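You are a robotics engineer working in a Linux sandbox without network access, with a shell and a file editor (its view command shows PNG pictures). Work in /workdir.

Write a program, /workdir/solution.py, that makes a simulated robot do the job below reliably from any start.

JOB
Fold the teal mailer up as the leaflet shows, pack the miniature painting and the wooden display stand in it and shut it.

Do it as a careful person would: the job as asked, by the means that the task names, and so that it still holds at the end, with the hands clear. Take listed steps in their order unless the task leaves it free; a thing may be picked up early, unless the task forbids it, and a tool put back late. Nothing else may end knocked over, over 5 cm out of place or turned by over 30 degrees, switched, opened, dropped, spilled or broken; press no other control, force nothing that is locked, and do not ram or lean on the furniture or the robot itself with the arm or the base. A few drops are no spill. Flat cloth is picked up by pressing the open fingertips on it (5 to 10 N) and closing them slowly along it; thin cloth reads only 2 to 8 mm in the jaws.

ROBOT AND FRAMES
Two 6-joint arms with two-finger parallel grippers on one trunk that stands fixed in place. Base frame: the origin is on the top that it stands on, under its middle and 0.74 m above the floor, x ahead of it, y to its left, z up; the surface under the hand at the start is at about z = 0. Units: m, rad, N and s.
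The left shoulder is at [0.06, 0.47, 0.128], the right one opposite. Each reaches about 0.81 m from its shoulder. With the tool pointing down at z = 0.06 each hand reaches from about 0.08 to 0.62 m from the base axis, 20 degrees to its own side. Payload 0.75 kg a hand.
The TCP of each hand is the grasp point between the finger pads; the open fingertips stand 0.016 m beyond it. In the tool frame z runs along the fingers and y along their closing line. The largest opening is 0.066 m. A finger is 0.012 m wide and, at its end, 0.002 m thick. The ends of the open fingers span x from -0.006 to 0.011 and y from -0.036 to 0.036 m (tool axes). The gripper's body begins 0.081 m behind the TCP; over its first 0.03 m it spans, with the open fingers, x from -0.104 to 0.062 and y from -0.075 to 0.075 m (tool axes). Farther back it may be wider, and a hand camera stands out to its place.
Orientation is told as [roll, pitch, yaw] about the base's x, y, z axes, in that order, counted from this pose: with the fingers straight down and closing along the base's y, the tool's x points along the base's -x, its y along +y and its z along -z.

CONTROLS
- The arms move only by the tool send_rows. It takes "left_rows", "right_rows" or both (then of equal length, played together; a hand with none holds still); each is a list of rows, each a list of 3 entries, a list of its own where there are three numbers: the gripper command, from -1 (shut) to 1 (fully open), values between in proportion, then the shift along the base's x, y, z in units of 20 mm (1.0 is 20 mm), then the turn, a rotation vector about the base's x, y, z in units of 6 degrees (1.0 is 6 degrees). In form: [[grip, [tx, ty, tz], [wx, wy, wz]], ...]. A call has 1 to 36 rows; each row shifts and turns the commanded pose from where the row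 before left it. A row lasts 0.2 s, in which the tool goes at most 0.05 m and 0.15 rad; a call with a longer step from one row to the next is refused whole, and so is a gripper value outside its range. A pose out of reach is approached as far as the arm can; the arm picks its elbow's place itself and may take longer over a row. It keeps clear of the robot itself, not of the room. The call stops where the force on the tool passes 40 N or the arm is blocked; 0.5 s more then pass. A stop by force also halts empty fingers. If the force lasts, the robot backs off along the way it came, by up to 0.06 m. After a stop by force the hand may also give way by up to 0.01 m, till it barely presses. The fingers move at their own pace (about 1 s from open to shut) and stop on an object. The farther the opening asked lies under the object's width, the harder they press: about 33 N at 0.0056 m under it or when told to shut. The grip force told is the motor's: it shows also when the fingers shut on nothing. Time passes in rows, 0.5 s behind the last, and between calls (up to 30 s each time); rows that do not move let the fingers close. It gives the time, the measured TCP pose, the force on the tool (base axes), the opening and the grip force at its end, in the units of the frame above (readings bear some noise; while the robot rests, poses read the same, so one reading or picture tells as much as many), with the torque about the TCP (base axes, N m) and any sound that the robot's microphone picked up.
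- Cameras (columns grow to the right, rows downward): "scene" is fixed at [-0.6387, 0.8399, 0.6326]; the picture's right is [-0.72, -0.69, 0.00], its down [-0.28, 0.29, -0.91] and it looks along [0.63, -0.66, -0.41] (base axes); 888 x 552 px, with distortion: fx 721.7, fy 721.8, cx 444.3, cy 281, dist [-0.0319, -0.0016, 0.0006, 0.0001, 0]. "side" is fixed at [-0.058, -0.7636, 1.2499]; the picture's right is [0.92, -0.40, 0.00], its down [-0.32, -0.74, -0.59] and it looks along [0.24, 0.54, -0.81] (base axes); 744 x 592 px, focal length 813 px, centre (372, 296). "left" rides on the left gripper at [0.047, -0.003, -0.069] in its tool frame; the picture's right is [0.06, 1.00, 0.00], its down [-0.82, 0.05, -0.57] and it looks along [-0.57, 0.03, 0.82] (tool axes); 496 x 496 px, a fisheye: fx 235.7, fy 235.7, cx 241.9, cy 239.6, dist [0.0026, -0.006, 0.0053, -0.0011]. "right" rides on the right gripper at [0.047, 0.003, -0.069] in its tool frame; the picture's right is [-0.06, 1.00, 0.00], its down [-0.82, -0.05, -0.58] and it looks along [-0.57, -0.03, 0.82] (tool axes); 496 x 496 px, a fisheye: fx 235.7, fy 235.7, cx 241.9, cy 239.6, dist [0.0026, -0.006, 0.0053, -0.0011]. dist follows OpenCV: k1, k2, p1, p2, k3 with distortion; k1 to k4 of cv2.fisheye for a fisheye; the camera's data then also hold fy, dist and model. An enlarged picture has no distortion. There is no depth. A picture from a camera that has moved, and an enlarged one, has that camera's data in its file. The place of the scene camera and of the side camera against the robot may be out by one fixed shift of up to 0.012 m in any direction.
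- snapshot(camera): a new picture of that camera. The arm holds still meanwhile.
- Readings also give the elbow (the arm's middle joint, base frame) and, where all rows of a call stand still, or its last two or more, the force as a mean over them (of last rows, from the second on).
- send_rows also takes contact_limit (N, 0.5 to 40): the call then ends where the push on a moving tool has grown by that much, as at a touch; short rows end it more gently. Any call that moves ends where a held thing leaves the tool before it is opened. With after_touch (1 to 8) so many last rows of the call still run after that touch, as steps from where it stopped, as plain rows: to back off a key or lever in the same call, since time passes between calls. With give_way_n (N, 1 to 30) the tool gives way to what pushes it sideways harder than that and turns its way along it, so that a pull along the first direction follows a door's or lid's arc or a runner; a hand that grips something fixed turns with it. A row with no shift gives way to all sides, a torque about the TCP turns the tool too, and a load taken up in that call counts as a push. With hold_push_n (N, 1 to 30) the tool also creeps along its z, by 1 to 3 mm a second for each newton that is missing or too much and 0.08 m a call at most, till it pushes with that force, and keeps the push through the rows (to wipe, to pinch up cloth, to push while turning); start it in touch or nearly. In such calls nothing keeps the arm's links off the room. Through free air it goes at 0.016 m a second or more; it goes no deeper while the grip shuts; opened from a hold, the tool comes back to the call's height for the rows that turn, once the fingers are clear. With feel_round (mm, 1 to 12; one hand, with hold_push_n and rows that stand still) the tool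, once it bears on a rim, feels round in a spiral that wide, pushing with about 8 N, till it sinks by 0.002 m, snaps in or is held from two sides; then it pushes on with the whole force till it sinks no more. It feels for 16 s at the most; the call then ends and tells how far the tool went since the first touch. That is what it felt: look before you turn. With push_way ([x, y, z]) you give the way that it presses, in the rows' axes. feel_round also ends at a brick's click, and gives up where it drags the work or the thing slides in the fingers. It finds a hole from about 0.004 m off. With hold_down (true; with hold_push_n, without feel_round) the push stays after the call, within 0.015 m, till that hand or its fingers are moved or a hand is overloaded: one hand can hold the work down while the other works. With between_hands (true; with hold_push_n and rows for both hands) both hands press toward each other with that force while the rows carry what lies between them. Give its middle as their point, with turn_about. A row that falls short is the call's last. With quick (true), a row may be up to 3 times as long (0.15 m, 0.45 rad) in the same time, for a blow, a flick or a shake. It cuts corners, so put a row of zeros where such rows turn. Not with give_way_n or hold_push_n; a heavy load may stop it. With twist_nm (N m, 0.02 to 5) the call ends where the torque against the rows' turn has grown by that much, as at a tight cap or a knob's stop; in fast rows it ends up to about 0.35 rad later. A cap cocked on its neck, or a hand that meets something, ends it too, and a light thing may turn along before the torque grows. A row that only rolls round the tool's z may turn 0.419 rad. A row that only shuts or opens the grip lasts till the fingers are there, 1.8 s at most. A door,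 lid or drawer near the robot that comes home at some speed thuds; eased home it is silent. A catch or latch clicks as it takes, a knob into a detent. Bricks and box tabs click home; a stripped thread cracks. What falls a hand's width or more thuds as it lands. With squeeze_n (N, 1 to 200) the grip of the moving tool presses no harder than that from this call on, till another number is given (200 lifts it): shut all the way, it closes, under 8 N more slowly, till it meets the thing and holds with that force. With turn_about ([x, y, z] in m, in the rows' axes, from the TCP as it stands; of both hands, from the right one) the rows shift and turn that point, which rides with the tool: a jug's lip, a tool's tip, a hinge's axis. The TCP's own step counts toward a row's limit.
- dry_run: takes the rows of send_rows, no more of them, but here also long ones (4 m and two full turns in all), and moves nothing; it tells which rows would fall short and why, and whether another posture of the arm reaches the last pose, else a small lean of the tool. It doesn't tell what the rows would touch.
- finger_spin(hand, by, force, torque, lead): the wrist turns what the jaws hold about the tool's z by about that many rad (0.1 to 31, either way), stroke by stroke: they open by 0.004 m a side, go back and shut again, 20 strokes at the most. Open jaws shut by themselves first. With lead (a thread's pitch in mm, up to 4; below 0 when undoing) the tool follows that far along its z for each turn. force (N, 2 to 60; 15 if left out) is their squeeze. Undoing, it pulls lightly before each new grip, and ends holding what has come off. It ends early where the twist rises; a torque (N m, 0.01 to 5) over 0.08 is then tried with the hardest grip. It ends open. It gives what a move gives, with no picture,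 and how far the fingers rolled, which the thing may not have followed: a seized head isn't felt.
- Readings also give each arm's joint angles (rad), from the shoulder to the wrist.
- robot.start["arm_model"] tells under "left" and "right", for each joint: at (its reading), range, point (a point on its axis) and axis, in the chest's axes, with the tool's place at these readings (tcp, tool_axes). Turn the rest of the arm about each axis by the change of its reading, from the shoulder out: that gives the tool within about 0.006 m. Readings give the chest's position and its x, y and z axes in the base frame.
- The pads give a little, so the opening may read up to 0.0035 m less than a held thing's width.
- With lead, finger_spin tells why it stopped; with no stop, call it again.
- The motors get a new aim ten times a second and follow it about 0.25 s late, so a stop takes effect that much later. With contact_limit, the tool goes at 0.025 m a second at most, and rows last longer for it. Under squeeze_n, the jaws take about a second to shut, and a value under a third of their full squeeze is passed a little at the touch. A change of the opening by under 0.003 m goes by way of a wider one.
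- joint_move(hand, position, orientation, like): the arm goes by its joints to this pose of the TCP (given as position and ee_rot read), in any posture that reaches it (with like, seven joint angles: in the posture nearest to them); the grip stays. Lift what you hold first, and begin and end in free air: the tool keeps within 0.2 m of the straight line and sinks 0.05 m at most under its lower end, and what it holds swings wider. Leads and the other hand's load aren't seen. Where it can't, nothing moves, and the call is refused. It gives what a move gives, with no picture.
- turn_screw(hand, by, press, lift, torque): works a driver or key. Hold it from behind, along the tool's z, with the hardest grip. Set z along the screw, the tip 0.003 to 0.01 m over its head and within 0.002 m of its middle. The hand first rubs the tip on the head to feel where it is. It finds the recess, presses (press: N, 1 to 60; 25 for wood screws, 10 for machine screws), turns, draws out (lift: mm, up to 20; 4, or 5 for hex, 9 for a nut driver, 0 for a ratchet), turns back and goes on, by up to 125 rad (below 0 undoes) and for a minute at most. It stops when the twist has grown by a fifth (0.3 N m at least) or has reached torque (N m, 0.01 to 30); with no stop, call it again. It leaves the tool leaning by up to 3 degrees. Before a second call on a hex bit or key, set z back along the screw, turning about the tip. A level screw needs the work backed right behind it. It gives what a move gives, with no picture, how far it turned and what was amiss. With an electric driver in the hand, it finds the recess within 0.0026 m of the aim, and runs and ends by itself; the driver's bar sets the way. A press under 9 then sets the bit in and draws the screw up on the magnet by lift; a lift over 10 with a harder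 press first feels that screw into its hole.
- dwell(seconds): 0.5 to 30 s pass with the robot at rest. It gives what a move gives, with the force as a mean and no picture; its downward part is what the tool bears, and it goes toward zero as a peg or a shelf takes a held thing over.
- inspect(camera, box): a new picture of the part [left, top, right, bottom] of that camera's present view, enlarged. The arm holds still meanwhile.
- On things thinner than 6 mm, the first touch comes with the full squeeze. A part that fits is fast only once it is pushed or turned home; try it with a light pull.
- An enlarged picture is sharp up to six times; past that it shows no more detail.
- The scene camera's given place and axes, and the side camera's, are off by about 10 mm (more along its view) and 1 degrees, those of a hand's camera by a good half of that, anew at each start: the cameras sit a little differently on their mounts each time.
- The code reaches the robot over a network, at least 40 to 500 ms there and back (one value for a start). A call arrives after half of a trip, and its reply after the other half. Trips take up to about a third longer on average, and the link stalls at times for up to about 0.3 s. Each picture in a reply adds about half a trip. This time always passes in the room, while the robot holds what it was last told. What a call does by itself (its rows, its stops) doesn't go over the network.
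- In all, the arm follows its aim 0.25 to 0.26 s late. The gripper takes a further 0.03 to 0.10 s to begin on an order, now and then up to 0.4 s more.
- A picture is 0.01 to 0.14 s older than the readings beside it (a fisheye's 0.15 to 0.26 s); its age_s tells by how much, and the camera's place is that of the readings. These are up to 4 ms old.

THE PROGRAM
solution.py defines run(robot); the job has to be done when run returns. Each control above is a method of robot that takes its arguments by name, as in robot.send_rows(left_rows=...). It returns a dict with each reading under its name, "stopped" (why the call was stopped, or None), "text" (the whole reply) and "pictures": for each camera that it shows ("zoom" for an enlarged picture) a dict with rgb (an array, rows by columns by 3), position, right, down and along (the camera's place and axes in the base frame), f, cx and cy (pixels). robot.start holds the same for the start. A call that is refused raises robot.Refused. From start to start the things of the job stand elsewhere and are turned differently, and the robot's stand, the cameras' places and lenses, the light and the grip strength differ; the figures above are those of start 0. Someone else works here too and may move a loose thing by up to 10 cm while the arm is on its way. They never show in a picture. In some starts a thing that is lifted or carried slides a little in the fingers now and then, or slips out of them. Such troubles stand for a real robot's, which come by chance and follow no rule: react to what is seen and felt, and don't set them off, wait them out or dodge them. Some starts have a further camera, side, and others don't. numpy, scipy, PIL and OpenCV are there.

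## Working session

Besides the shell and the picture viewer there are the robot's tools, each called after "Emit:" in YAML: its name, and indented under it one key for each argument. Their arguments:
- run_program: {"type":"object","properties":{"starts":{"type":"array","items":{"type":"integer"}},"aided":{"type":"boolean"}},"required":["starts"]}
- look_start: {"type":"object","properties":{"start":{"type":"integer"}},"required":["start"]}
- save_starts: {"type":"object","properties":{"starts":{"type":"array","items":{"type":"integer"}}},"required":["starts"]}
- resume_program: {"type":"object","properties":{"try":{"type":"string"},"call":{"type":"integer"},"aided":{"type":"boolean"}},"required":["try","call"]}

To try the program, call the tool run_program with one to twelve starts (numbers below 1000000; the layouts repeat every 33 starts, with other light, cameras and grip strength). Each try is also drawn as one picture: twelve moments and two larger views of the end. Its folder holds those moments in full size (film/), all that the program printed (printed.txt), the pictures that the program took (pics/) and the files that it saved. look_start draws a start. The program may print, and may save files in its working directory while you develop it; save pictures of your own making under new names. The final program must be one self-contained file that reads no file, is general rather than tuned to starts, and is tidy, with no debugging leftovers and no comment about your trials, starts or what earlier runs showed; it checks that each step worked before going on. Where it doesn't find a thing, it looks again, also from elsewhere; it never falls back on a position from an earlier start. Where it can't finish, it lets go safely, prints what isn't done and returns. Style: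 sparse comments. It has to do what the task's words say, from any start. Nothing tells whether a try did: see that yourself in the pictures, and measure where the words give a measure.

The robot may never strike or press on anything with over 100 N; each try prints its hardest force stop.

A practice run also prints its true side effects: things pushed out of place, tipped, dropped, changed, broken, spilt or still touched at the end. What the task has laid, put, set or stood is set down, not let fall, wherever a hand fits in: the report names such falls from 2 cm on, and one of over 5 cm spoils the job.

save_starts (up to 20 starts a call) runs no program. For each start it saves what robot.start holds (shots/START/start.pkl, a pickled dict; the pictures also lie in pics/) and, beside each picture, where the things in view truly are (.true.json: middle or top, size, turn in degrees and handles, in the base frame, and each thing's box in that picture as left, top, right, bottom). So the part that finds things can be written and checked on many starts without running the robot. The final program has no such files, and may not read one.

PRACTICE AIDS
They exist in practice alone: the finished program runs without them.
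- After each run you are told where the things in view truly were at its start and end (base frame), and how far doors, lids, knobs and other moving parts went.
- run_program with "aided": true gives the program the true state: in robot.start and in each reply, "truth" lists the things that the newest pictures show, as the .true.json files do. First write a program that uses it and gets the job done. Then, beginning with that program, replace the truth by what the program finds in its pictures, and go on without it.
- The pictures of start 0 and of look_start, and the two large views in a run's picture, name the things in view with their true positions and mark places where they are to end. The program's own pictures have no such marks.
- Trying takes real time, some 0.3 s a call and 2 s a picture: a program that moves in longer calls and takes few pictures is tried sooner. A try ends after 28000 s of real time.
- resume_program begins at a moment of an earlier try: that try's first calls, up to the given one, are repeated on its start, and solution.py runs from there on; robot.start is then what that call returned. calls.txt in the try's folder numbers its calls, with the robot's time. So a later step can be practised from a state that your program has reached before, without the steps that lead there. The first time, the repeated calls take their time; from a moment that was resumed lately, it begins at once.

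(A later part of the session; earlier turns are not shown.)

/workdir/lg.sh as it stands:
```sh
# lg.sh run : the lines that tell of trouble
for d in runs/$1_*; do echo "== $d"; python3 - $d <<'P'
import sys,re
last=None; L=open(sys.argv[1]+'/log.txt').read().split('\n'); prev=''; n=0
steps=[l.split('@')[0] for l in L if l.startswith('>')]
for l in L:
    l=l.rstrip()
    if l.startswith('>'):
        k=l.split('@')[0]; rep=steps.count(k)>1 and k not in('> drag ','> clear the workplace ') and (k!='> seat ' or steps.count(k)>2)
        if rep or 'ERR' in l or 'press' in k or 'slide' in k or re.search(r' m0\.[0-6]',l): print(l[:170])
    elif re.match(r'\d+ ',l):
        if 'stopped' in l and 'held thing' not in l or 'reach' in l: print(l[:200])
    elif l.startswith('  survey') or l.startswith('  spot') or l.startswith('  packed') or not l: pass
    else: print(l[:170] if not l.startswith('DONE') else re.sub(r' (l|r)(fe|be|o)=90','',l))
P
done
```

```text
truly, parts that move: teal mailer lid turns from 90 (shut) to 0 (open) degrees: -0 at the start, -1.7 to 90.8 on the way, 90.8 at the end; teal mailer tuck flap turns from 90 (shut) to 0 (open) degrees: -0 at the start, -0 to 124.8 on the way, 88.7 at the end; teal mailer left lid wing turns from 90 (shut) to 0 (open) degrees: 0 at the start, 0 to 156 on the way, 89 at the end; teal mailer back wall turns from 90 (shut) to 0 (open) degrees: -0 at the start, -0.1 to 131.2 on the way, 91.2 at the end; teal mailer right back ear turns from 90 (shut) to 0 (open) degrees: 0 at the start, 0 to 139.1 on the way, 89.6 at the end; teal mailer right lid wing turns from 90 (shut) to 0 (open) degrees: 0 at the start, 0 to 155.3 on the way, 89 at the end; teal mailer right inner wall turns from 90 (shut) to 0 (open) degrees: 0 at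 the start, 0 to 109.9 on the way, 85.5 at the end; teal mailer left back ear turns from 90 (shut) to 0 (open) degrees: 0 at the start, 0 to 135.2 on the way, 89.6 at the end

start 237: the program ran to its end; ended at 1085 s after 515 calls; force stops 0; side effects: none; picture: runs/086_start237/film.png
truly, at the start (base frame, m): teal mailer middle [0.204, 0.03, 0.002], turned -68.0 degrees; miniature painting middle [0.344, 0.318, 0.008], turned -21.0 degrees; teal mailer inside top [0.207, 0.031, 0.003], turned -68.0 degrees; wooden display stand middle [0.133, -0.251, 0.008], turned 138.0 degrees; teal mailer left lid wing middle [0.34, 0.216, 0.002], turned to 0.0 degrees (shut 90.0, open 0.0); teal mailer left back ear middle [0.243, 0.191, 0.002], turned to 0.0 degrees (shut 90.0, open 0.0); teal mailer lid middle [0.384, 0.103, 0.002], turned to -0.0 degrees (shut 90.0, open 0.0); teal mailer back wall middle [0.295, 0.067, 0.002], turned to -0.0 degrees (shut 90.0, open 0.0); teal mailer right outer wall middle [0.257, -0.1, 0.002], turned to 0.0 degrees (shut 90.0, open 0.0); teal mailer right back ear middle [0.344, -0.058, 0.002], turned to 0.0 degrees (shut 90.0, open 0.0); teal mailer right wall top middle [0.27, -0.132, 0.002], turned to 0.0 degrees (shut 90.0, open 0.0); teal mailer right inner wall middle [0.283, -0.164, 0.002], turned to 0.0 degrees (shut 90.0, open 0.0); teal mailer left outer wall middle [0.151, 0.16, 0.002], turned to 0.0 degrees (shut 90.0, open 0.0); teal mailer tuck flap middle [0.47, 0.138, 0.002], turned to -0.0 degrees (shut 90.0, open 0.0); teal mailer right front ear middle [0.165, -0.131, 0.002], turned to -0.0 degrees (shut 90.0, open 0.0); teal mailer left wall top middle [0.138, 0.192, 0.002], turned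 to 0.0 degrees (shut 90.0, open 0.0)
truly, at the end (base frame, m): teal mailer middle [0.241, 0.041, 0.002], turned -95.0 degrees; miniature painting middle [0.245, 0.076, 0.011], turned -4.0 degrees; teal mailer inside top [0.245, 0.041, 0.003], turned -95.0 degrees; wooden display stand middle [0.239, 0.005, 0.011], turned -5.0 degrees; teal mailer left wall top middle [0.25, 0.146, 0.064], turned to 93.1 degrees (shut 90.0, open 0.0); teal mailer left front ear middle [0.212, 0.149, 0.033], turned to 89.6 degrees (shut 90.0, open 0.0); teal mailer left lid wing middle [0.251, 0.138, 0.039], turned to 89.0 degrees (shut 90.0, open 0.0); teal mailer left outer wall middle [0.25, 0.149, 0.033], turned to 89.6 degrees (shut 90.0, open 0.0); teal mailer left inner wall middle [0.25, 0.142, 0.033], turned to 86.2 degrees (shut 90.0, open 0.0); teal mailer right wall top middle [0.232, -0.064, 0.064], turned to 94.0 degrees (shut 90.0, open 0.0); teal mailer left back ear middle [0.287, 0.143, 0.032], turned to 89.6 degrees (shut 90.0, open 0.0); teal mailer right front ear middle [0.195, -0.061, 0.033], turned to 89.6 degrees (shut 90.0, open 0.0); teal mailer right outer wall middle [0.232, -0.067, 0.033], turned to 89.6 degrees (shut 90.0, open 0.0); teal mailer lid middle [0.244, 0.041, 0.062], turned to 93.0 degrees (shut 90.0, open 0.0); teal mailer right lid wing middle [0.235, -0.056, 0.039], turned to 89.0 degrees (shut 90.0, open 0.0); teal mailer right inner wall middle [0.233, -0.06, 0.033], turned to 85.3 degrees (shut 90.0, open 0.0)
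truly, parts that move: teal mailer left lid wing turns from 90 (shut) to 0 (open) degrees: 0 at the start, 0 to 153.8 on the way, 89 at the end; teal mailer left back ear turns from 90 (shut) to 0 (open) degrees: 0 at the start, 0 to 141.7 on the way, 89.6 at the end; teal mailer lid turns from 90 (shut) to 0 (open) degrees: -0 at the start, -2.6 to 93 on the way, 93 at the end; teal mailer back wall turns from 90 (shut) to 0 (open) degrees: -0 at the start, -0.1 to 92 on the way, 89.1 at the end; teal mailer right outer wall turns from 90 (shut) to 0 (open) degrees: 0 at the start, 0 to 90.4 on the way, 89.6 at the end; teal mailer right back ear turns from 90 (shut) to 0 (open) degrees: 0 at the start, 0 to 137.8 on the way, 89.6 at the end; teal mailer right wall top turns from 90 (shut) to 0 (open) degrees: 0 at the start, 0 to 99.5 on the way, 94 at the end; teal mailer right inner wall turns from 90 (shut) to 0 (open) degrees: 0 at the start, 0 to 108.4 on the way, 85.3 at the end

start 238: the program ran to its end; ended at 1146 s after 457 calls; force stops 0; side effects: none; picture: runs/086_start238/film.png
truly, at the start (base frame, m): teal mailer middle [0.187, 0.011, 0.002], turned -71.0 degrees; miniature painting middle [0.406, 0.289, 0.008], turned -6.0 degrees; teal mailer inside top [0.19, 0.012, 0.003], turned -71.0 degrees; wooden display stand middle [0.095, -0.231, 0.008], turned -52.0 degrees; teal mailer right outer wall middle [0.232, -0.122, 0.002], turned to 0.0 degrees (shut 90.0, open 0.0); teal mailer right wall top middle [0.244, -0.155, 0.002], turned to 0.0 degrees (shut 90.0, open 0.0); teal mailer right back ear middle [0.322, -0.085, 0.002], turned to 0.0 degrees (shut 90.0, open 0.0); teal mailer right inner wall middle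 [0.255, -0.187, 0.002], turned to 0.0 degrees (shut 90.0, open 0.0); teal mailer right front ear middle [0.139, -0.148, 0.002], turned to -0.0 degrees (shut 90.0, open 0.0); teal mailer left lid wing middle [0.333, 0.189, 0.002], turned to 0.0 degrees (shut 90.0, open 0.0); orange colour block middle [0.338, -0.24, 0.008], turned -7.0 degrees; teal mailer left back ear middle [0.234, 0.17, 0.002], turned to 0.0 degrees (shut 90.0, open 0.0); teal mailer lid middle [0.37, 0.074, 0.002], turned to -0.0 degrees (shut 90.0, open 0.0); teal mailer back wall middle [0.279, 0.043, 0.002], turned to -0.0 degrees (shut 90.0, open 0.0); teal mailer right lid wing middle [0.411, -0.039, 0.002], turned to 0.0 degrees (shut 90.0, open 0.0); teal mailer front wall middle [0.094, -0.021, 0.002], turned to 0.0 degrees (shut 90.0, open 0.0)
truly, at the end (base frame, m): teal mailer middle [0.237, 0.042, 0.002], turned -97.0 degrees; miniature painting middle [0.24, 0.077, 0.011], turned -5.0 degrees; teal mailer inside top [0.241, 0.041, 0.003], turned -97.0 degrees; wooden display stand middle [0.235, 0.007, 0.011], turned 174.0 degrees; teal mailer left wall top middle [0.25, 0.146, 0.064], turned to 94.9 degrees (shut 90.0, open 0.0); teal mailer left front ear middle [0.212, 0.151, 0.033], turned to 89.6 degrees (shut 90.0, open 0.0); teal mailer left lid wing middle [0.248, 0.139, 0.039], turned to 88.5 degrees (shut 90.0, open 0.0); teal mailer left outer wall middle [0.25, 0.149, 0.033], turned to 89.6 degrees (shut 90.0, open 0.0); teal mailer left inner wall middle [0.249, 0.143, 0.033], turned to 85.1 degrees (shut 90.0, open 0.0); teal mailer right wall top middle [0.225, -0.063, 0.064], turned to 94.3 degrees (shut 90.0, open 0.0); teal mailer left back ear middle [0.285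, 0.142, 0.031], turned to 89.6 degrees (shut 90.0, open 0.0); teal mailer lid middle [0.238, 0.042, 0.062], turned to 90.8 degrees (shut 90.0, open 0.0); teal mailer right front ear middle [0.187, -0.058, 0.033], turned to 89.6 degrees (shut 90.0, open 0.0); teal mailer right outer wall middle [0.225, -0.066, 0.033], turned to 89.6 degrees (shut 90.0, open 0.0); teal mailer right lid wing middle [0.226, -0.055, 0.039], turned to 89.0 degrees (shut 90.0, open 0.0); teal mailer right inner wall middle [0.226, -0.059, 0.033], turned to 85.0 degrees (shut 90.0, open 0.0)
truly, parts that move: teal mailer right outer wall turns from 90 (shut) to 0 (open) degrees: 0 at the start, 0 to 90.4 on the way, 89.6 at the end; teal mailer right wall top turns from 90 (shut) to 0 (open) degrees: 0 at the start, 0 to 99.6 on the way, 94.3 at the end; teal mailer right back ear turns from 90 (shut) to 0 (open) degrees: 0 at the start, 0 to 139.4 on the way, 89.6 at the end; teal mailer right inner wall turns from 90 (shut) to 0 (open) degrees: 0 at the start, 0 to 109 on the way, 85 at the end; teal mailer right front ear turns from 90 (shut) to 0 (open) degrees: -0 at the start, -50.3 to 139.5 on the way, 89.6 at the end; teal mailer left lid wing turns from 90 (shut) to 0 (open) degrees: 0 at the start, 0 to 156.3 on the way, 88.5 at the end; teal mailer left back ear turns from 90 (shut) to 0 (open) degrees: 0 at the start, 0 to 137.5 on the way, 89.6 at the end; teal mailer lid turns from 90 (shut) to 0 (open) degrees: -0 at the start, -3 to 90.8 on the way, 90.8 at the end

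start 1032: the program ran to its end; ended at 1093 s after 444 calls; force stops 0; side effects: none; picture: runs/086_start1032/film.png
truly, at the start (base frame, m): teal mailer middle [0.181, 0.0, 0.002], turned -73.0 degrees; miniature painting middle [0.366, 0.282, 0.008], turned -175.0 degrees; teal mailer inside top [0.184, 0.002, 0.003], turned -73.0 degrees; wooden display stand middle [0.023, -0.207, 0.008], turned 160.0 degrees; teal mailer right back ear middle [0.313, -0.099, 0.002], turned to 0.0 degrees (shut 90.0, open 0.0); teal mailer right lid wing middle [0.404, -0.056, 0.002], turned to 0.0 degrees (shut 90.0, open 0.0); teal mailer left lid wing middle [0.332, 0.174, 0.002], turned to 0.0 degrees (shut 90.0, open 0.0); teal mailer right outer wall middle [0.222, -0.133, 0.002], turned to 0.0 degrees (shut 90.0, open 0.0); teal mailer right wall top middle [0.233, -0.166, 0.002], turned to 0.0 degrees (shut 90.0, open 0.0); teal mailer back wall middle [0.274, 0.03, 0.002], turned to -0.0 degrees (shut 90.0, open 0.0); teal mailer right inner wall middle [0.243, -0.199, 0.002], turned to 0.0 degrees (shut 90.0, open 0.0); teal mailer lid middle [0.366, 0.058, 0.002], turned to -0.0 degrees (shut 90.0, open 0.0); teal mailer left back ear middle [0.233, 0.158, 0.002], turned to 0.0 degrees (shut 90.0, open 0.0); teal mailer tuck flap middle [0.455, 0.086, 0.002], turned to -0.0 degrees (shut 90.0, open 0.0); teal mailer right front ear middle [0.128, -0.157, 0.002], turned to -0.0 degrees (shut 90.0, open 0.0); blue colour block middle [0.538, 0.12, 0.008], turned -177.0 degrees
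truly, at the end (base frame, m): teal mailer middle [0.231, 0.021, 0.002], turned -88.0 degrees; miniature painting middle [0.228, 0.055, 0.011], turned 3.0 degrees; teal mailer inside top [0.235, 0.022, 0.003], turned -88.0 degrees; wooden display stand middle [0.233, -0.015, 0.011], turned 2.0 degrees; teal mailer left wall top middle [0.227, 0.127, 0.064], turned to 94.1 degrees (shut 90.0, open 0.0); teal mailer right wall top middle [0.234, -0.084, 0.064], turned to 91.2 degrees (shut 90.0, open 0.0); teal mailer left front ear middle [0.188, 0.125, 0.033], turned to 89.6 degrees (shut 90.0, open 0.0); teal mailer left outer wall middle [0.227, 0.13, 0.033], turned to 89.6 degrees (shut 90.0, open 0.0); teal mailer left lid wing middle [0.229, 0.119, 0.039], turned to 89.0 degrees (shut 90.0, open 0.0); teal mailer left inner wall middle [0.227, 0.123, 0.033], turned to 85.3 degrees (shut 90.0, open 0.0); teal mailer right front ear middle [0.196, -0.085, 0.033], turned to 89.6 degrees (shut 90.0, open 0.0); teal mailer left back ear middle [0.264, 0.128, 0.032], turned to 89.6 degrees (shut 90.0, open 0.0); teal mailer right outer wall middle [0.234, -0.087, 0.033], turned to 89.6 degrees (shut 90.0, open 0.0); teal mailer right lid wing middle [0.236, -0.076, 0.039], turned to 89.0 degrees (shut 90.0, open 0.0); teal mailer right inner wall middle [0.234, -0.08, 0.033], turned to 88.1 degrees (shut 90.0, open 0.0); teal mailer right back ear middle [0.272, -0.082, 0.032], turned to 89.6 degrees (shut 90.0, open 0.0)
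truly, parts that move: teal mailer right back ear turns from 90 (shut) to 0 (open) degrees: 0 at the start, 0 to 141.5 on the way, 89.6 at the end; teal mailer right lid wing turns from 90 (shut) to 0 (open) degrees: 0 at the start, 0 to 146.7 on the way, 89 at the end; teal mailer left lid wing turns from 90 (shut) to 0 (open) degrees: 0 at the start, 0 to 155.4 on the way, 89 at the end; teal mailer right outer wall turns from 90 (shut) to 0 (open) degrees: 0 at the start, 0 to 90.4 on the way, 89.6 at the end; teal mailer right wall top turns from 90 (shut) to 0 (open) degrees: 0 at the start, 0 to 99.5 on the way, 91.2 at the end; teal mailer back wall turns from 90 (shut) to 0 (open) degrees: -0 at the start, -0.1 to 131.4 on the way, 88.3 at the end; teal mailer right inner wall turns from 90 (shut) to 0 (open) degrees: 0 at the start, 0 to 109.3 on the way, 88.1 at the end; teal mailer lid turns from 90 (shut) to 0 (open) degrees: -0 at the start, -1.2 to 93.3 on the way, 93.3 at the end

start 241: the program ran to its end; ended at 1038 s after 468 calls; force stops 7, the hardest at 44 N; side effects: none; picture: runs/086_start241/film.png
truly, at the start (base frame, m): teal mailer middle [0.158, 0.003, 0.002], turned -93.0 degrees; miniature painting middle [0.434, 0.265, 0.008], turned -21.0 degrees; teal mailer inside top [0.162, 0.002, 0.003], turned -93.0 degrees; wooden display stand middle [0.146, -0.337, 0.008], turned -123.0 degrees; teal mailer left lid wing middle [0.361, 0.112, 0.002], turned to 0.0 degrees (shut 90.0, open 0.0); teal mailer left back ear middle [0.263, 0.132, 0.002], turned to 0.0 degrees (shut 90.0, open 0.0); teal mailer lid middle [0.352, -0.008, 0.002], turned to -0.0 degrees (shut 90.0, open 0.0); leaflet middle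 [0.485, -0.361, 0.133], turned -93.0 degrees; blue colour block middle [0.488, 0.17, 0.008], turned -177.0 degrees; orange colour block middle [0.288, -0.29, 0.008], turned -7.0 degrees; teal mailer back wall middle [0.256, -0.003, 0.002], turned to -0.0 degrees (shut 90.0, open 0.0); teal mailer right lid wing middle [0.347, -0.129, 0.002], turned to 0.0 degrees (shut 90.0, open 0.0); teal mailer tuck flap middle [0.445, -0.014, 0.002], turned to -0.0 degrees (shut 90.0, open 0.0); teal mailer left outer wall middle [0.166, 0.142, 0.002], turned to 0.0 degrees (shut 90.0, open 0.0); teal mailer right back ear middle [0.247, -0.137, 0.002], turned to 0.0 degrees (shut 90.0, open 0.0); teal mailer left wall top middle [0.168, 0.177, 0.002], turned to 0.0 degrees (shut 90.0, open 0.0)
truly, at the end (base frame, m): teal mailer middle [0.257, 0.035, 0.002], turned -94.0 degrees; miniature painting middle [0.434, 0.265, 0.008], turned -21.0 degrees; teal mailer inside top [0.261, 0.035, 0.003], turned -94.0 degrees; wooden display stand middle [0.146, -0.337, 0.008], turned -123.0 degrees; teal mailer left lid wing middle [0.314, 0.149, 0.13], turned to 25.7 degrees (shut 90.0, open 0.0); teal mailer tuck flap middle [0.305, 0.031, 0.221], turned to 0.1 degrees (shut 90.0, open 0.0); teal mailer left wall top middle [0.265, 0.14, 0.064], turned to 91.4 degrees (shut 90.0, open 0.0); teal mailer right lid wing middle [0.306, -0.09, 0.131], turned to 0.5 degrees (shut 90.0, open 0.0); teal mailer left front ear middle [0.229, 0.143, 0.032], turned to 89.6 degrees (shut 90.0, open 0.0); teal mailer right wall top middle [0.246, -0.104, 0.058], turned to 68.1 degrees (shut 90.0, open 0.0); teal mailer left outer wall middle [0.265, 0.143, 0.033], turned to 89.6 degrees (shut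 90.0, open 0.0); teal mailer right inner wall middle [0.249, -0.075, 0.076], turned to 23.0 degrees (shut 90.0, open 0.0); teal mailer left inner wall middle [0.265, 0.136, 0.033], turned to 87.9 degrees (shut 90.0, open 0.0); teal mailer lid middle [0.315, 0.031, 0.129], turned to 4.9 degrees (shut 90.0, open 0.0); teal mailer left back ear middle [0.301, 0.137, 0.031], turned to 89.6 degrees (shut 90.0, open 0.0); orange colour block middle [0.288, -0.29, 0.008], turned -7.0 degrees
truly, parts that move: teal mailer left lid wing turns from 90 (shut) to 0 (open) degrees: 0 at the start, 0 to 50.4 on the way, 25.7 at the end; teal mailer left back ear turns from 90 (shut) to 0 (open) degrees: 0 at the start, 0 to 138.6 on the way, 89.6 at the end; teal mailer lid turns from 90 (shut) to 0 (open) degrees: -0 at the start, -0.7 to 19.3 on the way, 4.9 at the end; teal mailer back wall turns from 90 (shut) to 0 (open) degrees: -0 at the start, -0.1 to 127.4 on the way, 91.2 at the end; teal mailer right lid wing turns from 90 (shut) to 0 (open) degrees: 0 at the start, 0 to 9.9 on the way, 0.5 at the end; teal mailer tuck flap turns from 90 (shut) to 0 (open) degrees: -0 at the start, -0 to 0.2 on the way, 0.1 at the end; teal mailer left outer wall turns from 90 (shut) to 0 (open) degrees: 0 at the start, 0 to 90.4 on the way, 89.6 at the end; teal mailer right back ear turns from 90 (shut) to 0 (open) degrees: 0 at the start, 0 to 139.1 on the way, 89.3 at the end

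start 242: the program ran to its end; ended at 1050 s after 492 calls; force stops 0; side effects: none; picture: runs/086_start242/film.png
truly, at the start (base frame, m): teal mailer middle [0.196, -0.067, 0.002], turned -69.0 degrees; miniature painting middle [0.318, 0.318, 0.008], turned 98.0 degrees; teal mailer inside top [0.2, -0.066, 0.003], turned -69.0 degrees; wooden display stand middle [0.014, -0.305, 0.008], turned -74.0 degrees; teal mailer lid middle [0.378, 0.001, 0.002], turned to -0.0 degrees (shut 90.0, open 0.0); teal mailer left lid wing middle [0.337, 0.114, 0.002], turned to 0.0 degrees (shut 90.0, open 0.0); teal mailer back wall middle [0.288, -0.033, 0.002], turned to -0.0 degrees (shut 90.0, open 0.0); teal mailer tuck flap middle [0.465, 0.033, 0.002], turned to -0.0 degrees (shut 90.0, open 0.0); teal mailer left back ear middle [0.239, 0.093, 0.002], turned to 0.0 degrees (shut 90.0, open 0.0); teal mailer right lid wing middle [0.422, -0.112, 0.002], turned to 0.0 degrees (shut 90.0, open 0.0); teal mailer right inner wall middle [0.269, -0.263, 0.002], turned to 0.0 degrees (shut 90.0, open 0.0); orange colour block middle [0.338, -0.34, 0.008], turned -7.0 degrees; teal mailer right back ear middle [0.334, -0.16, 0.002], turned to 0.0 degrees (shut 90.0, open 0.0); teal mailer right wall top middle [0.257, -0.231, 0.002], turned to 0.0 degrees (shut 90.0, open 0.0); blue colour block middle [0.538, 0.12, 0.008], turned -177.0 degrees; teal mailer right outer wall middle [0.245, -0.199, 0.002], turned to 0.0 degrees (shut 90.0, open 0.0)
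truly, at the end (base frame, m): teal mailer middle [0.25, 0.011, 0.002], turned -89.0 degrees; miniature painting middle [0.25, 0.044, 0.011], turned -178.0 degrees; teal mailer inside top [0.254, 0.011, 0.003], turned -89.0 degrees; wooden display stand middle [0.251, -0.025, 0.011], turned 2.0 degrees; teal mailer left wall top middle [0.249, 0.116, 0.064], turned to 94.8 degrees (shut 90.0, open 0.0); teal mailer right wall top middle [0.252, -0.095, 0.064], turned to 91.5 degrees (shut 90.0, open 0.0); teal mailer left front ear middle [0.21, 0.115, 0.033], turned to 89.6 degrees (shut 90.0, open 0.0); teal mailer left outer wall middle [0.249, 0.119, 0.033], turned to 89.6 degrees (shut 90.0, open 0.0); teal mailer left lid wing middle [0.248, 0.108, 0.039], turned to 89.2 degrees (shut 90.0, open 0.0); teal mailer right front ear middle [0.214, -0.095, 0.033], turned to 89.6 degrees (shut 90.0, open 0.0); teal mailer left inner wall middle [0.249, 0.112, 0.033], turned to 84.5 degrees (shut 90.0, open 0.0); teal mailer right outer wall middle [0.252, -0.098, 0.033], turned to 89.6 degrees (shut 90.0, open 0.0); teal mailer right lid wing middle [0.252, -0.087, 0.039], turned to 89.1 degrees (shut 90.0, open 0.0); teal mailer right inner wall middle [0.252, -0.091, 0.033], turned to 87.8 degrees (shut 90.0, open 0.0); teal mailer left back ear middle [0.285, 0.116, 0.031], turned to 89.6 degrees (shut 90.0, open 0.0); orange colour block middle [0.338, -0.34, 0.008], turned -7.0 degrees
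truly, parts that move: teal mailer lid turns from 90 (shut) to 0 (open) degrees: -0 at the start, -1.6 to 90.8 on the way, 90.8 at the end; teal mailer left lid wing turns from 90 (shut) to 0 (open) degrees: 0 at the start, 0 to 155.4 on the way, 89.2 at the end; teal mailer back wall turns from 90 (shut) to 0 (open) degrees: -0 at the start, -0.1 to 133 on the way, 91.2 at the end; teal mailer tuck flap turns from 90 (shut) to 0 (open) degrees: -0 at the start, -0 to 121.9 on the way, 88.7 at the end; teal mailer left back ear turns from 90 (shut) to 0 (open) degrees: 0 at the start, 0 to 139.9 on the way, 89.6 at the end; teal mailer right lid wing turns from 90 (shut) to 0 (open) degrees: 0 at the start, 0 to 154.9 on the way, 89.1 at the end; teal mailer right inner wall turns from 90 (shut) to 0 (open) degrees: 0 at the start, 0 to 110.1 on the way, 87.8 at the end; teal mailer right back ear turns from 90 (shut) to 0 (open) degrees: 0 at the start, 0 to 140 on the way, 89.6 at the end

start 243: the program ran to its end; ended at 1024 s after 478 calls; force stops 0; side effects: none; picture: runs/086_start243/film.png
truly, at the start (base frame, m): teal mailer middle [0.163, 0.093, 0.002], turned -91.0 degrees; miniature painting middle [0.314, 0.383, 0.008], turned 176.0 degrees; teal mailer inside top [0.167, 0.093, 0.003], turned -91.0 degrees; wooden display stand middle [0.236, -0.267, 0.008], turned -158.0 degrees; teal mailer right lid wing middle [0.357, -0.031, 0.002], turned to 0.0 degrees (shut 90.0, open 0.0); teal mailer right back ear middle [0.257, -0.044, 0.002], turned to 0.0 degrees (shut 90.0, open 0.0); teal mailer lid middle [0.358, 0.089, 0.002], turned to -0.0 degrees (shut 90.0, open 0.0); teal mailer back wall middle [0.262,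 0.091, 0.002], turned to -0.0 degrees (shut 90.0, open 0.0); teal mailer tuck flap middle [0.451, 0.087, 0.002], turned to -0.0 degrees (shut 90.0, open 0.0); teal mailer right outer wall middle [0.161, -0.047, 0.002], turned to 0.0 degrees (shut 90.0, open 0.0); orange colour block middle [0.338, -0.24, 0.008], turned -7.0 degrees; teal mailer right wall top middle [0.16, -0.082, 0.002], turned to 0.0 degrees (shut 90.0, open 0.0); teal mailer right inner wall middle [0.159, -0.116, 0.002], turned to 0.0 degrees (shut 90.0, open 0.0); teal mailer left back ear middle [0.263, 0.226, 0.002], turned to 0.0 degrees (shut 90.0, open 0.0); teal mailer left lid wing middle [0.362, 0.21, 0.002], turned to 0.0 degrees (shut 90.0, open 0.0); teal mailer left outer wall middle [0.166, 0.233, 0.002], turned to 0.0 degrees (shut 90.0, open 0.0)
truly, at the end (base frame, m): teal mailer middle [0.229, 0.054, 0.002], turned -88.0 degrees; miniature painting middle [0.227, 0.088, 0.011], turned 2.0 degrees; teal mailer inside top [0.233, 0.054, 0.003], turned -88.0 degrees; wooden display stand middle [0.228, 0.018, 0.011], turned -178.0 degrees; teal mailer left wall top middle [0.225, 0.159, 0.064], turned to 94.9 degrees (shut 90.0, open 0.0); teal mailer left front ear middle [0.187, 0.158, 0.033], turned to 89.6 degrees (shut 90.0, open 0.0); teal mailer left lid wing middle [0.227, 0.151, 0.039], turned to 90.3 degrees (shut 90.0, open 0.0); teal mailer left outer wall middle [0.225, 0.162, 0.033], turned to 89.6 degrees (shut 90.0, open 0.0); teal mailer left inner wall middle [0.225, 0.156, 0.033], turned to 85.3 degrees (shut 90.0, open 0.0); teal mailer left back ear middle [0.262, 0.16, 0.032], turned to 89.6 degrees (shut 90.0, open 0.0); teal mailer lid middle [0.231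, 0.054, 0.062], turned to 93.1 degrees (shut 90.0, open 0.0); teal mailer right wall top middle [0.232, -0.051, 0.064], turned to 94.1 degrees (shut 90.0, open 0.0); teal mailer right front ear middle [0.194, -0.053, 0.033], turned to 89.6 degrees (shut 90.0, open 0.0); teal mailer front wall middle [0.161, 0.051, 0.033], turned to 87.5 degrees (shut 90.0, open 0.0); orange colour block middle [0.338, -0.24, 0.008], turned -7.0 degrees; teal mailer tuck flap middle [0.166, 0.052, 0.032], turned to 86.2 degrees (shut 90.0, open 0.0)
truly, parts that move: teal mailer right lid wing turns from 90 (shut) to 0 (open) degrees: 0 at the start, 0 to 156.2 on the way, 89 at the end; teal mailer right back ear turns from 90 (shut) to 0 (open) degrees: 0 at the start, -0.1 to 136.7 on the way, 89.6 at the end; teal mailer lid turns from 90 (shut) to 0 (open) degrees: -0 at the start, -1.4 to 93.1 on the way, 93.1 at the end; teal mailer back wall turns from 90 (shut) to 0 (open) degrees: -0 at the start, -0 to 90.8 on the way, 88.4 at the end; teal mailer tuck flap turns from 90 (shut) to 0 (open) degrees: -0 at the start, -0 to 115.6 on the way, 86.2 at the end; teal mailer right outer wall turns from 90 (shut) to 0 (open) degrees: 0 at the start, 0 to 90.4 on the way, 89.6 at the end; teal mailer right wall top turns from 90 (shut) to 0 (open) degrees: 0 at the start, 0 to 99.2 on the way, 94.1 at the end; teal mailer right inner wall turns from 90 (shut) to 0 (open) degrees: 0 at the start, 0 to 108.4 on the way, 85.1 at the end

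start 244: the program ran to its end; ended at 974 s after 475 calls; force stops 0; side effects: none; picture: runs/086_start244/film.png
truly, at the start (base frame, m): teal mailer middle [0.159, 0.015, 0.002], turned -93.0 degrees; miniature painting middle [0.506, 0.273, 0.008], turned -131.0 degrees; teal mailer inside top [0.163, 0.014, 0.003], turned -93.0 degrees; wooden display stand middle [0.236, -0.323, 0.008], turned 137.0 degrees; teal mailer right lid wing middle [0.349, -0.116, 0.002], turned to 0.0 degrees (shut 90.0, open 0.0); teal mailer right back ear middle [0.249, -0.125, 0.002], turned to 0.0 degrees (shut 90.0, open 0.0); teal mailer lid middle [0.353, 0.004, 0.002], turned to -0.0 degrees (shut 90.0, open 0.0); teal mailer back wall middle [0.257, 0.009, 0.002], turned to -0.0 degrees (shut 90.0, open 0.0); teal mailer tuck flap middle [0.446, 0.0, 0.002], turned to -0.0 degrees (shut 90.0, open 0.0); teal mailer left back ear middle [0.263, 0.144, 0.002], turned to 0.0 degrees (shut 90.0, open 0.0); teal mailer left lid wing middle [0.361, 0.125, 0.002], turned to 0.0 degrees (shut 90.0, open 0.0); orange colour block middle [0.338, -0.29, 0.008], turned -7.0 degrees; teal mailer right outer wall middle [0.152, -0.125, 0.002], turned to 0.0 degrees (shut 90.0, open 0.0); teal mailer right wall top middle [0.15, -0.16, 0.002], turned to 0.0 degrees (shut 90.0, open 0.0); teal mailer right inner wall middle [0.148, -0.194, 0.002], turned to 0.0 degrees (shut 90.0, open 0.0); teal mailer left outer wall middle [0.167, 0.154, 0.002], turned to 0.0 degrees (shut 90.0, open 0.0)
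truly, at the end (base frame, m): teal mailer middle [0.234, 0.019, 0.002], turned -98.0 degrees; miniature painting middle [0.239, 0.055, 0.011], turned 173.0 degrees; teal mailer inside top [0.238, 0.019, 0.003], turned -98.0 degrees; wooden display stand middle [0.23, -0.016, 0.011], turned -8.0 degrees; teal mailer left wall top middle [0.247, 0.124, 0.064], turned to 94.9 degrees (shut 90.0, open 0.0); teal mailer right wall top middle [0.22, -0.085, 0.064], turned to 93.3 degrees (shut 90.0, open 0.0); teal mailer left front ear middle [0.21, 0.129, 0.033], turned to 89.6 degrees (shut 90.0, open 0.0); teal mailer left lid wing middle [0.246, 0.116, 0.039], turned to 88.9 degrees (shut 90.0, open 0.0); teal mailer left outer wall middle [0.248, 0.127, 0.033], turned to 89.6 degrees (shut 90.0, open 0.0); teal mailer left inner wall middle [0.247, 0.121, 0.033], turned to 85.4 degrees (shut 90.0, open 0.0); teal mailer right outer wall middle [0.219, -0.088, 0.033], turned to 89.6 degrees (shut 90.0, open 0.0); teal mailer right front ear middle [0.182, -0.08, 0.033], turned to 89.6 degrees (shut 90.0, open 0.0); teal mailer right lid wing middle [0.22, -0.077, 0.039], turned to 89.5 degrees (shut 90.0, open 0.0); teal mailer left back ear middle [0.283, 0.119, 0.031], turned to 89.6 degrees (shut 90.0, open 0.0); teal mailer right inner wall middle [0.22, -0.081, 0.033], turned to 86.1 degrees (shut 90.0, open 0.0); orange colour block middle [0.338, -0.29, 0.008], turned -7.0 degrees
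truly, parts that move: teal mailer right lid wing turns from 90 (shut) to 0 (open) degrees: 0 at the start, 0 to 157.6 on the way, 89.5 at the end; teal mailer right back ear turns from 90 (shut) to 0 (open) degrees: 0 at the start, -0.1 to 140.5 on the way, 89.6 at the end; teal mailer lid turns from 90 (shut) to 0 (open) degrees: -0 at the start, -0.4 to 90.8 on the way, 90.8 at the end; teal mailer back wall turns from 90 (shut) to 0 (open) degrees: -0 at the start, -0.1 to 128.2 on the way, 91.2 at the end; teal mailer tuck flap turns from 90 (shut) to 0 (open) degrees: -0 at the start, -0 to 119.5 on the way, 88.8 at the end; teal mailer left back ear turns from 90 (shut) to 0 (open) degrees: 0 at the start, 0 to 138.6 on the way, 89.6 at the end; teal mailer left lid wing turns from 90 (shut) to 0 (open) degrees: 0 at the start, 0 to 156.1 on the way, 88.9 at the end; teal mailer right outer wall turns from 90 (shut) to 0 (open) degrees: 0 at the start, 0 to 90.4 on the way, 89.6 at the end

start 245: the program ran to its end; ended at 1008 s after 468 calls; force stops 1, the hardest at 47 N; side effects: none; picture: runs/086_start245/film.png
truly, at the start (base frame, m): teal mailer middle [0.19, 0.061, 0.002], turned -86.0 degrees; miniature painting middle [0.286, 0.371, 0.008], turned -23.0 degrees; teal mailer inside top [0.194, 0.061, 0.003], turned -86.0 degrees; wooden display stand middle [0.279, -0.361, 0.008], turned -39.0 degrees; teal mailer right lid wing middle [0.395, -0.044, 0.002], turned to 0.0 degrees (shut 90.0, open 0.0); teal mailer right back ear middle [0.297, -0.066, 0.002], turned to 0.0 degrees (shut 90.0, open 0.0); teal mailer lid middle [0.384, 0.076, 0.002], turned to -0.0 degrees (shut 90.0, open 0.0); teal mailer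 back wall middle [0.288, 0.069, 0.002], turned to -0.0 degrees (shut 90.0, open 0.0); teal mailer right outer wall middle [0.201, -0.079, 0.002], turned to 0.0 degrees (shut 90.0, open 0.0); teal mailer right wall top middle [0.204, -0.113, 0.002], turned to 0.0 degrees (shut 90.0, open 0.0); teal mailer left lid wing middle [0.376, 0.196, 0.002], turned to 0.0 degrees (shut 90.0, open 0.0); teal mailer left back ear middle [0.276, 0.203, 0.002], turned to 0.0 degrees (shut 90.0, open 0.0); teal mailer right inner wall middle [0.206, -0.147, 0.002], turned to 0.0 degrees (shut 90.0, open 0.0); orange colour block middle [0.338, -0.24, 0.008], turned -7.0 degrees; teal mailer tuck flap middle [0.477, 0.083, 0.002], turned to -0.0 degrees (shut 90.0, open 0.0); teal mailer left wall top middle [0.177, 0.235, 0.002], turned to 0.0 degrees (shut 90.0, open 0.0)
truly, at the end (base frame, m): teal mailer middle [0.237, 0.004, 0.002], turned -88.0 degrees; miniature painting middle [0.237, 0.04, 0.011], turned 5.0 degrees; teal mailer inside top [0.241, 0.004, 0.003], turned -88.0 degrees; wooden display stand middle [0.238, -0.03, 0.011], turned -178.0 degrees; teal mailer left wall top middle [0.232, 0.109, 0.064], turned to 93.4 degrees (shut 90.0, open 0.0); teal mailer right wall top middle [0.241, -0.101, 0.064], turned to 91.0 degrees (shut 90.0, open 0.0); teal mailer left front ear middle [0.194, 0.107, 0.033], turned to 89.6 degrees (shut 90.0, open 0.0); teal mailer right front ear middle [0.203, -0.103, 0.033], turned to 89.6 degrees (shut 90.0, open 0.0); teal mailer left outer wall middle [0.232, 0.112, 0.033], turned to 89.6 degrees (shut 90.0, open 0.0); teal mailer left lid wing middle [0.232, 0.101, 0.039], turned to 89.0 degrees (shut 90.0, open 0.0); teal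 mailer left inner wall middle [0.232, 0.105, 0.033], turned to 85.9 degrees (shut 90.0, open 0.0); teal mailer right outer wall middle [0.241, -0.105, 0.033], turned to 89.6 degrees (shut 90.0, open 0.0); teal mailer right lid wing middle [0.24, -0.093, 0.039], turned to 89.1 degrees (shut 90.0, open 0.0); teal mailer right inner wall middle [0.241, -0.097, 0.033], turned to 88.3 degrees (shut 90.0, open 0.0); teal mailer left back ear middle [0.268, 0.11, 0.031], turned to 89.6 degrees (shut 90.0, open 0.0); teal mailer right back ear middle [0.277, -0.1, 0.031], turned to 89.6 degrees (shut 90.0, open 0.0)
truly, parts that move: teal mailer right lid wing turns from 90 (shut) to 0 (open) degrees: 0 at the start, 0 to 153.6 on the way, 89.1 at the end; teal mailer right back ear turns from 90 (shut) to 0 (open) degrees: 0 at the start, -0.3 to 139.9 on the way, 89.6 at the end; teal mailer lid turns from 90 (shut) to 0 (open) degrees: -0 at the start, -2.9 to 90.8 on the way, 90.8 at the end; teal mailer back wall turns from 90 (shut) to 0 (open) degrees: -0 at the start, -0.1 to 132.5 on the way, 91.2 at the end; teal mailer right outer wall turns from 90 (shut) to 0 (open) degrees: 0 at the start, 0 to 90.4 on the way, 89.6 at the end; teal mailer right wall top turns from 90 (shut) to 0 (open) degrees: 0 at the start, 0 to 99.6 on the way, 91 at the end; teal mailer left lid wing turns from 90 (shut) to 0 (open) degrees: 0 at the start, 0 to 156.5 on the way, 89 at the end; teal mailer left back ear turns from 90 (shut) to 0 (open) degrees: 0 at the start, 0 to 138.4 on the way, 89.6 at the end

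start 246: the program ran to its end; ended at 1041 s after 515 calls; force stops 0; side effects: none; picture: runs/086_start246/film.png
truly, at the start (base frame, m): teal mailer middle [0.179, 0.061, 0.002], turned -83.0 degrees; miniature painting middle [0.31, 0.31, 0.008], turned -173.0 degrees; teal mailer inside top [0.183, 0.062, 0.003], turned -83.0 degrees; wooden display stand middle [0.128, -0.308, 0.008], turned 169.0 degrees; teal mailer right back ear middle [0.291, -0.062, 0.002], turned to 0.0 degrees (shut 90.0, open 0.0); teal mailer right wall top middle [0.199, -0.113, 0.002], turned to 0.0 degrees (shut 90.0, open 0.0); teal mailer right outer wall middle [0.195, -0.078, 0.002], turned to 0.0 degrees (shut 90.0, open 0.0); teal mailer right inner wall middle [0.203, -0.147, 0.002], turned to 0.0 degrees (shut 90.0, open 0.0); teal mailer right lid wing middle [0.388, -0.036, 0.002], turned to 0.0 degrees (shut 90.0, open 0.0); orange colour block middle [0.338, -0.24, 0.008], turned -7.0 degrees; teal mailer back wall middle [0.277, 0.072, 0.002], turned to -0.0 degrees (shut 90.0, open 0.0); teal mailer left back ear middle [0.26, 0.206, 0.002], turned to 0.0 degrees (shut 90.0, open 0.0); teal mailer right front ear middle [0.099, -0.084, 0.002], turned to -0.0 degrees (shut 90.0, open 0.0); teal mailer left lid wing middle [0.36, 0.203, 0.002], turned to 0.0 degrees (shut 90.0, open 0.0); teal mailer lid middle [0.372, 0.083, 0.002], turned to -0.0 degrees (shut 90.0, open 0.0); teal mailer left outer wall middle [0.163, 0.2, 0.002], turned to 0.0 degrees (shut 90.0, open 0.0)
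truly, at the end (base frame, m): teal mailer middle [0.225, 0.046, 0.002], turned -87.0 degrees; miniature painting middle [0.22, 0.083, 0.011], turned 4.0 degrees; teal mailer inside top [0.229, 0.046, 0.003], turned -87.0 degrees; wooden display stand middle [0.227, 0.012, 0.011], turned 2.0 degrees; teal mailer left wall top middle [0.218, 0.151, 0.064], turned to 92.9 degrees (shut 90.0, open 0.0); teal mailer left front ear middle [0.18, 0.149, 0.033], turned to 89.6 degrees (shut 90.0, open 0.0); teal mailer left lid wing middle [0.222, 0.143, 0.039], turned to 89.0 degrees (shut 90.0, open 0.0); teal mailer left outer wall middle [0.218, 0.154, 0.033], turned to 89.6 degrees (shut 90.0, open 0.0); teal mailer left inner wall middle [0.219, 0.147, 0.033], turned to 86.4 degrees (shut 90.0, open 0.0); teal mailer left back ear middle [0.256, 0.153, 0.033], turned to 89.6 degrees (shut 90.0, open 0.0); teal mailer right wall top middle [0.231, -0.059, 0.064], turned to 93.8 degrees (shut 90.0, open 0.0); teal mailer lid middle [0.228, 0.046, 0.062], turned to 93.9 degrees (shut 90.0, open 0.0); teal mailer right front ear middle [0.193, -0.061, 0.033], turned to 89.6 degrees (shut 90.0, open 0.0); orange colour block middle [0.338, -0.24, 0.008], turned -7.0 degrees; teal mailer right outer wall middle [0.231, -0.062, 0.033], turned to 89.6 degrees (shut 90.0, open 0.0); teal mailer right lid wing middle [0.234, -0.051, 0.039], turned to 89.0 degrees (shut 90.0, open 0.0)
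truly, parts that move: teal mailer right back ear turns from 90 (shut) to 0 (open) degrees: 0 at the start, 0 to 138.1 on the way, 89.6 at the end; teal mailer right wall top turns from 90 (shut) to 0 (open) degrees: 0 at the start, 0 to 99.2 on the way, 93.8 at the end; teal mailer right outer wall turns from 90 (shut) to 0 (open) degrees: 0 at the start, 0 to 90.4 on the way, 89.6 at the end; teal mailer right inner wall turns from 90 (shut) to 0 (open) degrees: 0 at the start, 0 to 109 on the way, 85.6 at the end; teal mailer right lid wing turns from 90 (shut) to 0 (open) degrees: 0 at the start, -1.6 to 151.8 on the way, 89 at the end; teal mailer back wall turns from 90 (shut) to 0 (open) degrees: -0 at the start, -0.1 to 92 on the way, 88.2 at the end; teal mailer left back ear turns from 90 (shut) to 0 (open) degrees: 0 at the start, 0 to 140.1 on the way, 89.6 at the end; teal mailer right front ear turns from 90 (shut) to 0 (open) degrees: -0 at the start, -37.7 to 137.8 on the way, 89.6 at the end
```

```bash
cd /workdir; bash lg.sh 086 | cut -c1-190 | head -150
```

```text
== runs/086_start1032
cal 24 [181.   0.  17.] [ 3.9  0.2 -0.1] sights [2.8 0.4] [1.3 0.2]
DONE 1092.3 F=87 B=88 Lid=93 T=86 lt=94 li=85 lw=89 rt=91 ri=88 rw=89 M=231,21,2,2,t0
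== runs/086_start232
6 L[48 165 55] e[8 -5 5] F[0 -2 0] w65.9 R[41 -175 50] e[1 -5 0] F[3 1 -2] w66.3 M=196,64,2,33,t0  left hand out of reach, approached as far as the arm can: row 6 (row 6: the arm would meet 
cal 25 [196.  64.  33.] [4.2 0.6 0.1] sights [1.1 0.2] [0.5 0.3]
46 R[-255 -209 9] e[1 0 6] F[-1 0 2] w39.2   right hand out of reach, approached as far as the arm can: row 6 (row 6: the arm would meet the robot's body; short by 0.004 m and 0.0 rad)
  aside display stand [  99. -250.   85.] [240.  39.   0.]
> tuck the lid in @487 B=87 Lid=94 T=85 lt=95 li=85 rw=89 M=242,40,2,2,t0  {Lid: 6, T: -9, lt: -14, li: 13, rt: -10, ri: 10}
> tuck the lid in @507 ri=89  {T: -5, lt: -13, li: 13, rt: -10, ri: 9}
> tuck the lid in @527 F=90 B=86 Lid=96 M=249,48,2,4,t0  {T: -5, lt: -13, li: 13, rt: -10, ri: 9}
> tuck the lid in @547 B=85 Lid=97 M=260,56,2,9,t0  {lt: -13, li: 13, rt: -10, ri: 9}
DONE 1169.7 F=90 B=85 Lid=97 T=82 lt=94 li=85 lw=89 rt=91 ri=89 rw=89 M=260,56,2,9,t0
== runs/086_start233
cal 24 [179.  86.  -6.] [6.  1.  0.7] sights [3.2 0.1] [2.  0.8]
DONE 1020.1 F=87 B=91 Lid=91 T=89 lt=92 li=87 lw=89 rt=92 ri=88 rw=89 M=225,15,2,-6,t0
== runs/086_start235
cal 24 [150.  -6.  14.] [ 4.5 -0.  -0.3] sights [0.2 0.2] [0.6 0.2]
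  drawn display stand [ 286. -459.  -97.]
DONE 1051.8 F=87 B=91 Lid=91 T=89 lt=95 li=85 lw=89 rt=94 ri=86 rw=89 M=237,8,2,0,t0
== runs/086_start237
cal 25 [204.  30.  22.] [-3.4 -2.3  0.5] sights [1.1 0.6] [2.1 0.4]
  aside display stand [ 104. -246.  135.] [240.  39.   0.]
> fold in the right ears @237 F=79 B=70 Lid=-1 lo=1 rfe=78 rbe=29 ro=1 rw=-1 M=245,47,2,5,t0
> fold in the right ears @255
> slide_box @494 M=241,41,2,-5,t0  {lt: -11, li: 12, rt: -14, ri: 13}
DONE 1084.6 F=88 B=89 Lid=93 T=86 lt=93 li=86 lw=89 rt=94 ri=85 rw=89 M=241,41,2,-5,t0
== runs/086_start238
cal 25 [187.  11.  19.] [1.7 1.3 0.1] sights [1.6 0.3] [1.2 0.3]
DONE 1145.5 F=87 B=91 Lid=91 T=89 lt=95 li=85 lw=88 rt=94 ri=85 rw=89 M=237,42,2,-7,t0
== runs/086_start241
cal 24 [158.   3.  -3.] [-7.2  3.4  0.3] sights [2.4 0.5] [2.1 0.1]
76 L[-24 85 3] e[-24 -3 0] F[1 -2 3] w0.0 R[-24 -92 3] e[-24 -4 -1] F[0 2 0] w0.0 B=32 M=159,-1,2,-5,t0 stopped in row 2 (right hand): the force on the tool passed its limit at 40
Backing off: a hand was stopped on its way.
Backing off: the right hand does not reach [201. -91.  44.].
> fold in the right ears @208 B=63 Lid=6 lfe=65 rfe=-14 rbe=79 M=247,3,2,-8,t0
> fold in the right ears @228
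> raise the left wall @256 F=80 B=60 lfe=78 lbe=80 M=247,5,2,-8,t0
> raise the left wall @271
338 R[4 -86 68] e[4 5 41] F[-2 0 5] w44.2 li=88 rfe=103 rbe=102 rt=78 ri=8 stopped in row 3 (right hand): the force on the tool passed its limit at 40
Backing off: a hand was stopped on its way.
> roll in the right wall @347 B=85 Lid=6 rfe=83 rbe=90 ro=51 rt=44 ri=1 M=248,26,2,-10,t0  {lt: -11, li: 11, rbe: -7, ro: 18, rt: -42}
361 R[2 -82 70] e[2 10 42] F[-1 3 6] w42.8 rfe=90 rbe=90 rt=82 stopped in row 4 (right hand): the force on the tool passed its limit at 43
Backing off: a hand was stopped on its way.
> roll in the right wall @370   {lt: -11, li: 11, rfe: -4, rbe: -6, ro: -17, rt: -43, ri: 10}
384 R[1 -81 69] e[1 11 41] F[-2 -4 7] w38.4 rfe=93 rbe=92 ro=90 rt=90 ri=2 M=253,30,2,-11,t0 stopped in row 4 (right hand): the force on the tool passed its limit at 40
Backing off: a hand was stopped on its way.
> roll in the right wall @393 B=86 rfe=85 rbe=89 ro=84 rt=55 ri=1 M=254,39,2,-12,t0  {lt: -11, li: 10, rbe: -5, ro: -31, rt: -16, ri: 18}
> slide_box @403 rbe=84 ro=51 M=250,12,2,-4,t0  {lt: -11, li: 10, rt: -15, ri: 19}
417 R[4 -80 68] e[4 12 41] F[-1 3 5] w37.1 rfe=90 rbe=90 ro=90 rt=93 ri=0 M=252,13,2,-4,t0 stopped in row 4 (right hand): the force on the tool passed its limit at 40
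Backing off: a hand was stopped on its way.
> roll in the right wall @426 B=88 rfe=85 rbe=89 ro=83 rt=57 ri=1 M=252,20,2,-5,t0  {lt: -11, li: 10, ro: -32, rt: -17, ri: 20}
438 R[-3 -78 68] e[-3 14 40] F[1 3 5] w39.6 rfe=90 rbe=90 ro=90 rt=99 ri=3 M=254,22,2,-4,t0 stopped in row 4 (right hand): the force on the tool passed its limit at 40
Backing off: a hand was stopped on its way.
> roll in the right wall @447 B=87 rfe=85 rbe=89 ro=82 rt=62 ri=2 M=254,26,2,-5,t0  {lt: -11, li: 10, rbe: -4, ro: -32, rt: -18, ri: 21}
459 R[3 -86 52] e[3 5 25] F[0 3 0] w54.6 F=90 rfe=89 ro=84 rt=82 ri=31 rw=1 M=258,28,2,-4,t0 stopped in row 4 (right hand): the force on the tool passed its limit at 44
Backing off: a hand was stopped on its way.
> roll in the right wall @468 B=91 Lid=5 lt=91 rfe=88 ro=58 rt=68 ri=23 rw=0 M=257,35,2,-4,t0  {lt: -10, li: 10, rfe: -4, rbe: -5, rt: -10, ri: 12}
    Job.achieve(b, what, *a, **k); b.what = 'seat'; b.count = 0
    ~~~~~~~~~~~^^^^^^^^^^^^^^^^^^
  File "solution.py", line 1346, in achieve
    raise Stuck(f'it did not work to {what}')
<run_path>.Stuck: it did not work to roll in the right wall
F=90 B=91 Lid=5 lfe=90 lbe=90 lo=90 lt=91 li=88 lw=26 rfe=88 rbe=89 ro=58 rt=68 ri=23 M=257,35,2,-4,t0
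== runs/086_start242
cal 25 [196. -67.  21.] [ 0.   0.3 -0.2] sights [0.6 0.4] [1.1 0.3]
> pry up the left wing @53 M=177,-15,2,29,t0
> pry up the left wing @71
DONE 1049.6 F=87 B=91 Lid=91 T=89 lt=95 li=84 lw=89 rt=92 ri=88 rw=89 M=250,11,2,1,t0
== runs/086_start243
cal 24 [163.  93.  -1.] [-2.6 -0.5  0.6] sights [2.3 0.7] [1.5 0.3]
  aside display stand [ 249. -311. -140.] [240.  44.   0.]
DONE 1023.9 F=88 B=88 Lid=93 T=86 lt=95 li=85 lw=90 rt=94 ri=85 rw=89 M=229,54,2,2,t0
== runs/086_start244
cal 24 [159.  15.  -3.] [ 1.5 -0.5 -0. ] sights [1.2 0.4] [1.5 0.3]
  aside display stand [ 250. -341.  133.] [240.  14.   0.]
DONE 973.7 F=87 B=91 Lid=91 T=89 lt=95 li=85 lw=89 rt=93 ri=86 rw=90 M=234,19,2,-8,t0
== runs/086_start245
cal 24 [190.  61.   4.] [ 1.9 -0.5  1.3] sights [0.6 0.3] [0.4 0.6]
438 R[6 8 129] e[62 -2 55] F[0 3 5] w66.2 B=91 Lid=22 T=115 li=86 M=232,24,2,3,t0 stopped in row 3 (right hand): the force on the tool passed its limit at 47
Backing off: a hand was stopped on its way.
> tuck the lid in @447 Lid=18 T=67 M=237,4,2,2,t0  {lt: -12, li: 12, rt: -10, ri: 10}
> tuck the lid in @467   {lt: -12, li: 12, rt: -10, ri: 10}
DONE 1008.0 F=87 B=91 Lid=91 T=89 lt=93 li=86 lw=89 rt=91 ri=88 rw=89 M=237,4,2,2,t0
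== runs/086_start246
cal 24 [179.  61.   7.] [-8.5 -2.6 -0.3] sights [0.8 0.9] [2.3 0.6]
  aside painting [ 350.  343. -180.] [240.  39.   0.]
> fold in the right ears @224 F=81 B=73 Lid=-1 lo=1 rfe=77 rbe=28 ro=1 rw=-1 M=238,44,2,3,t0
> fold in the right ears @253
> press_lid @514 ri=86  {Lid: -5, T: 9, lt: -11, li: 12, rt: -13, ri: 12}
DONE 1041.2 F=87 B=88 Lid=94 T=85 lt=93 li=86 lw=89 rt=94 ri=86 rw=89 M=225,46,2,3,t0
```

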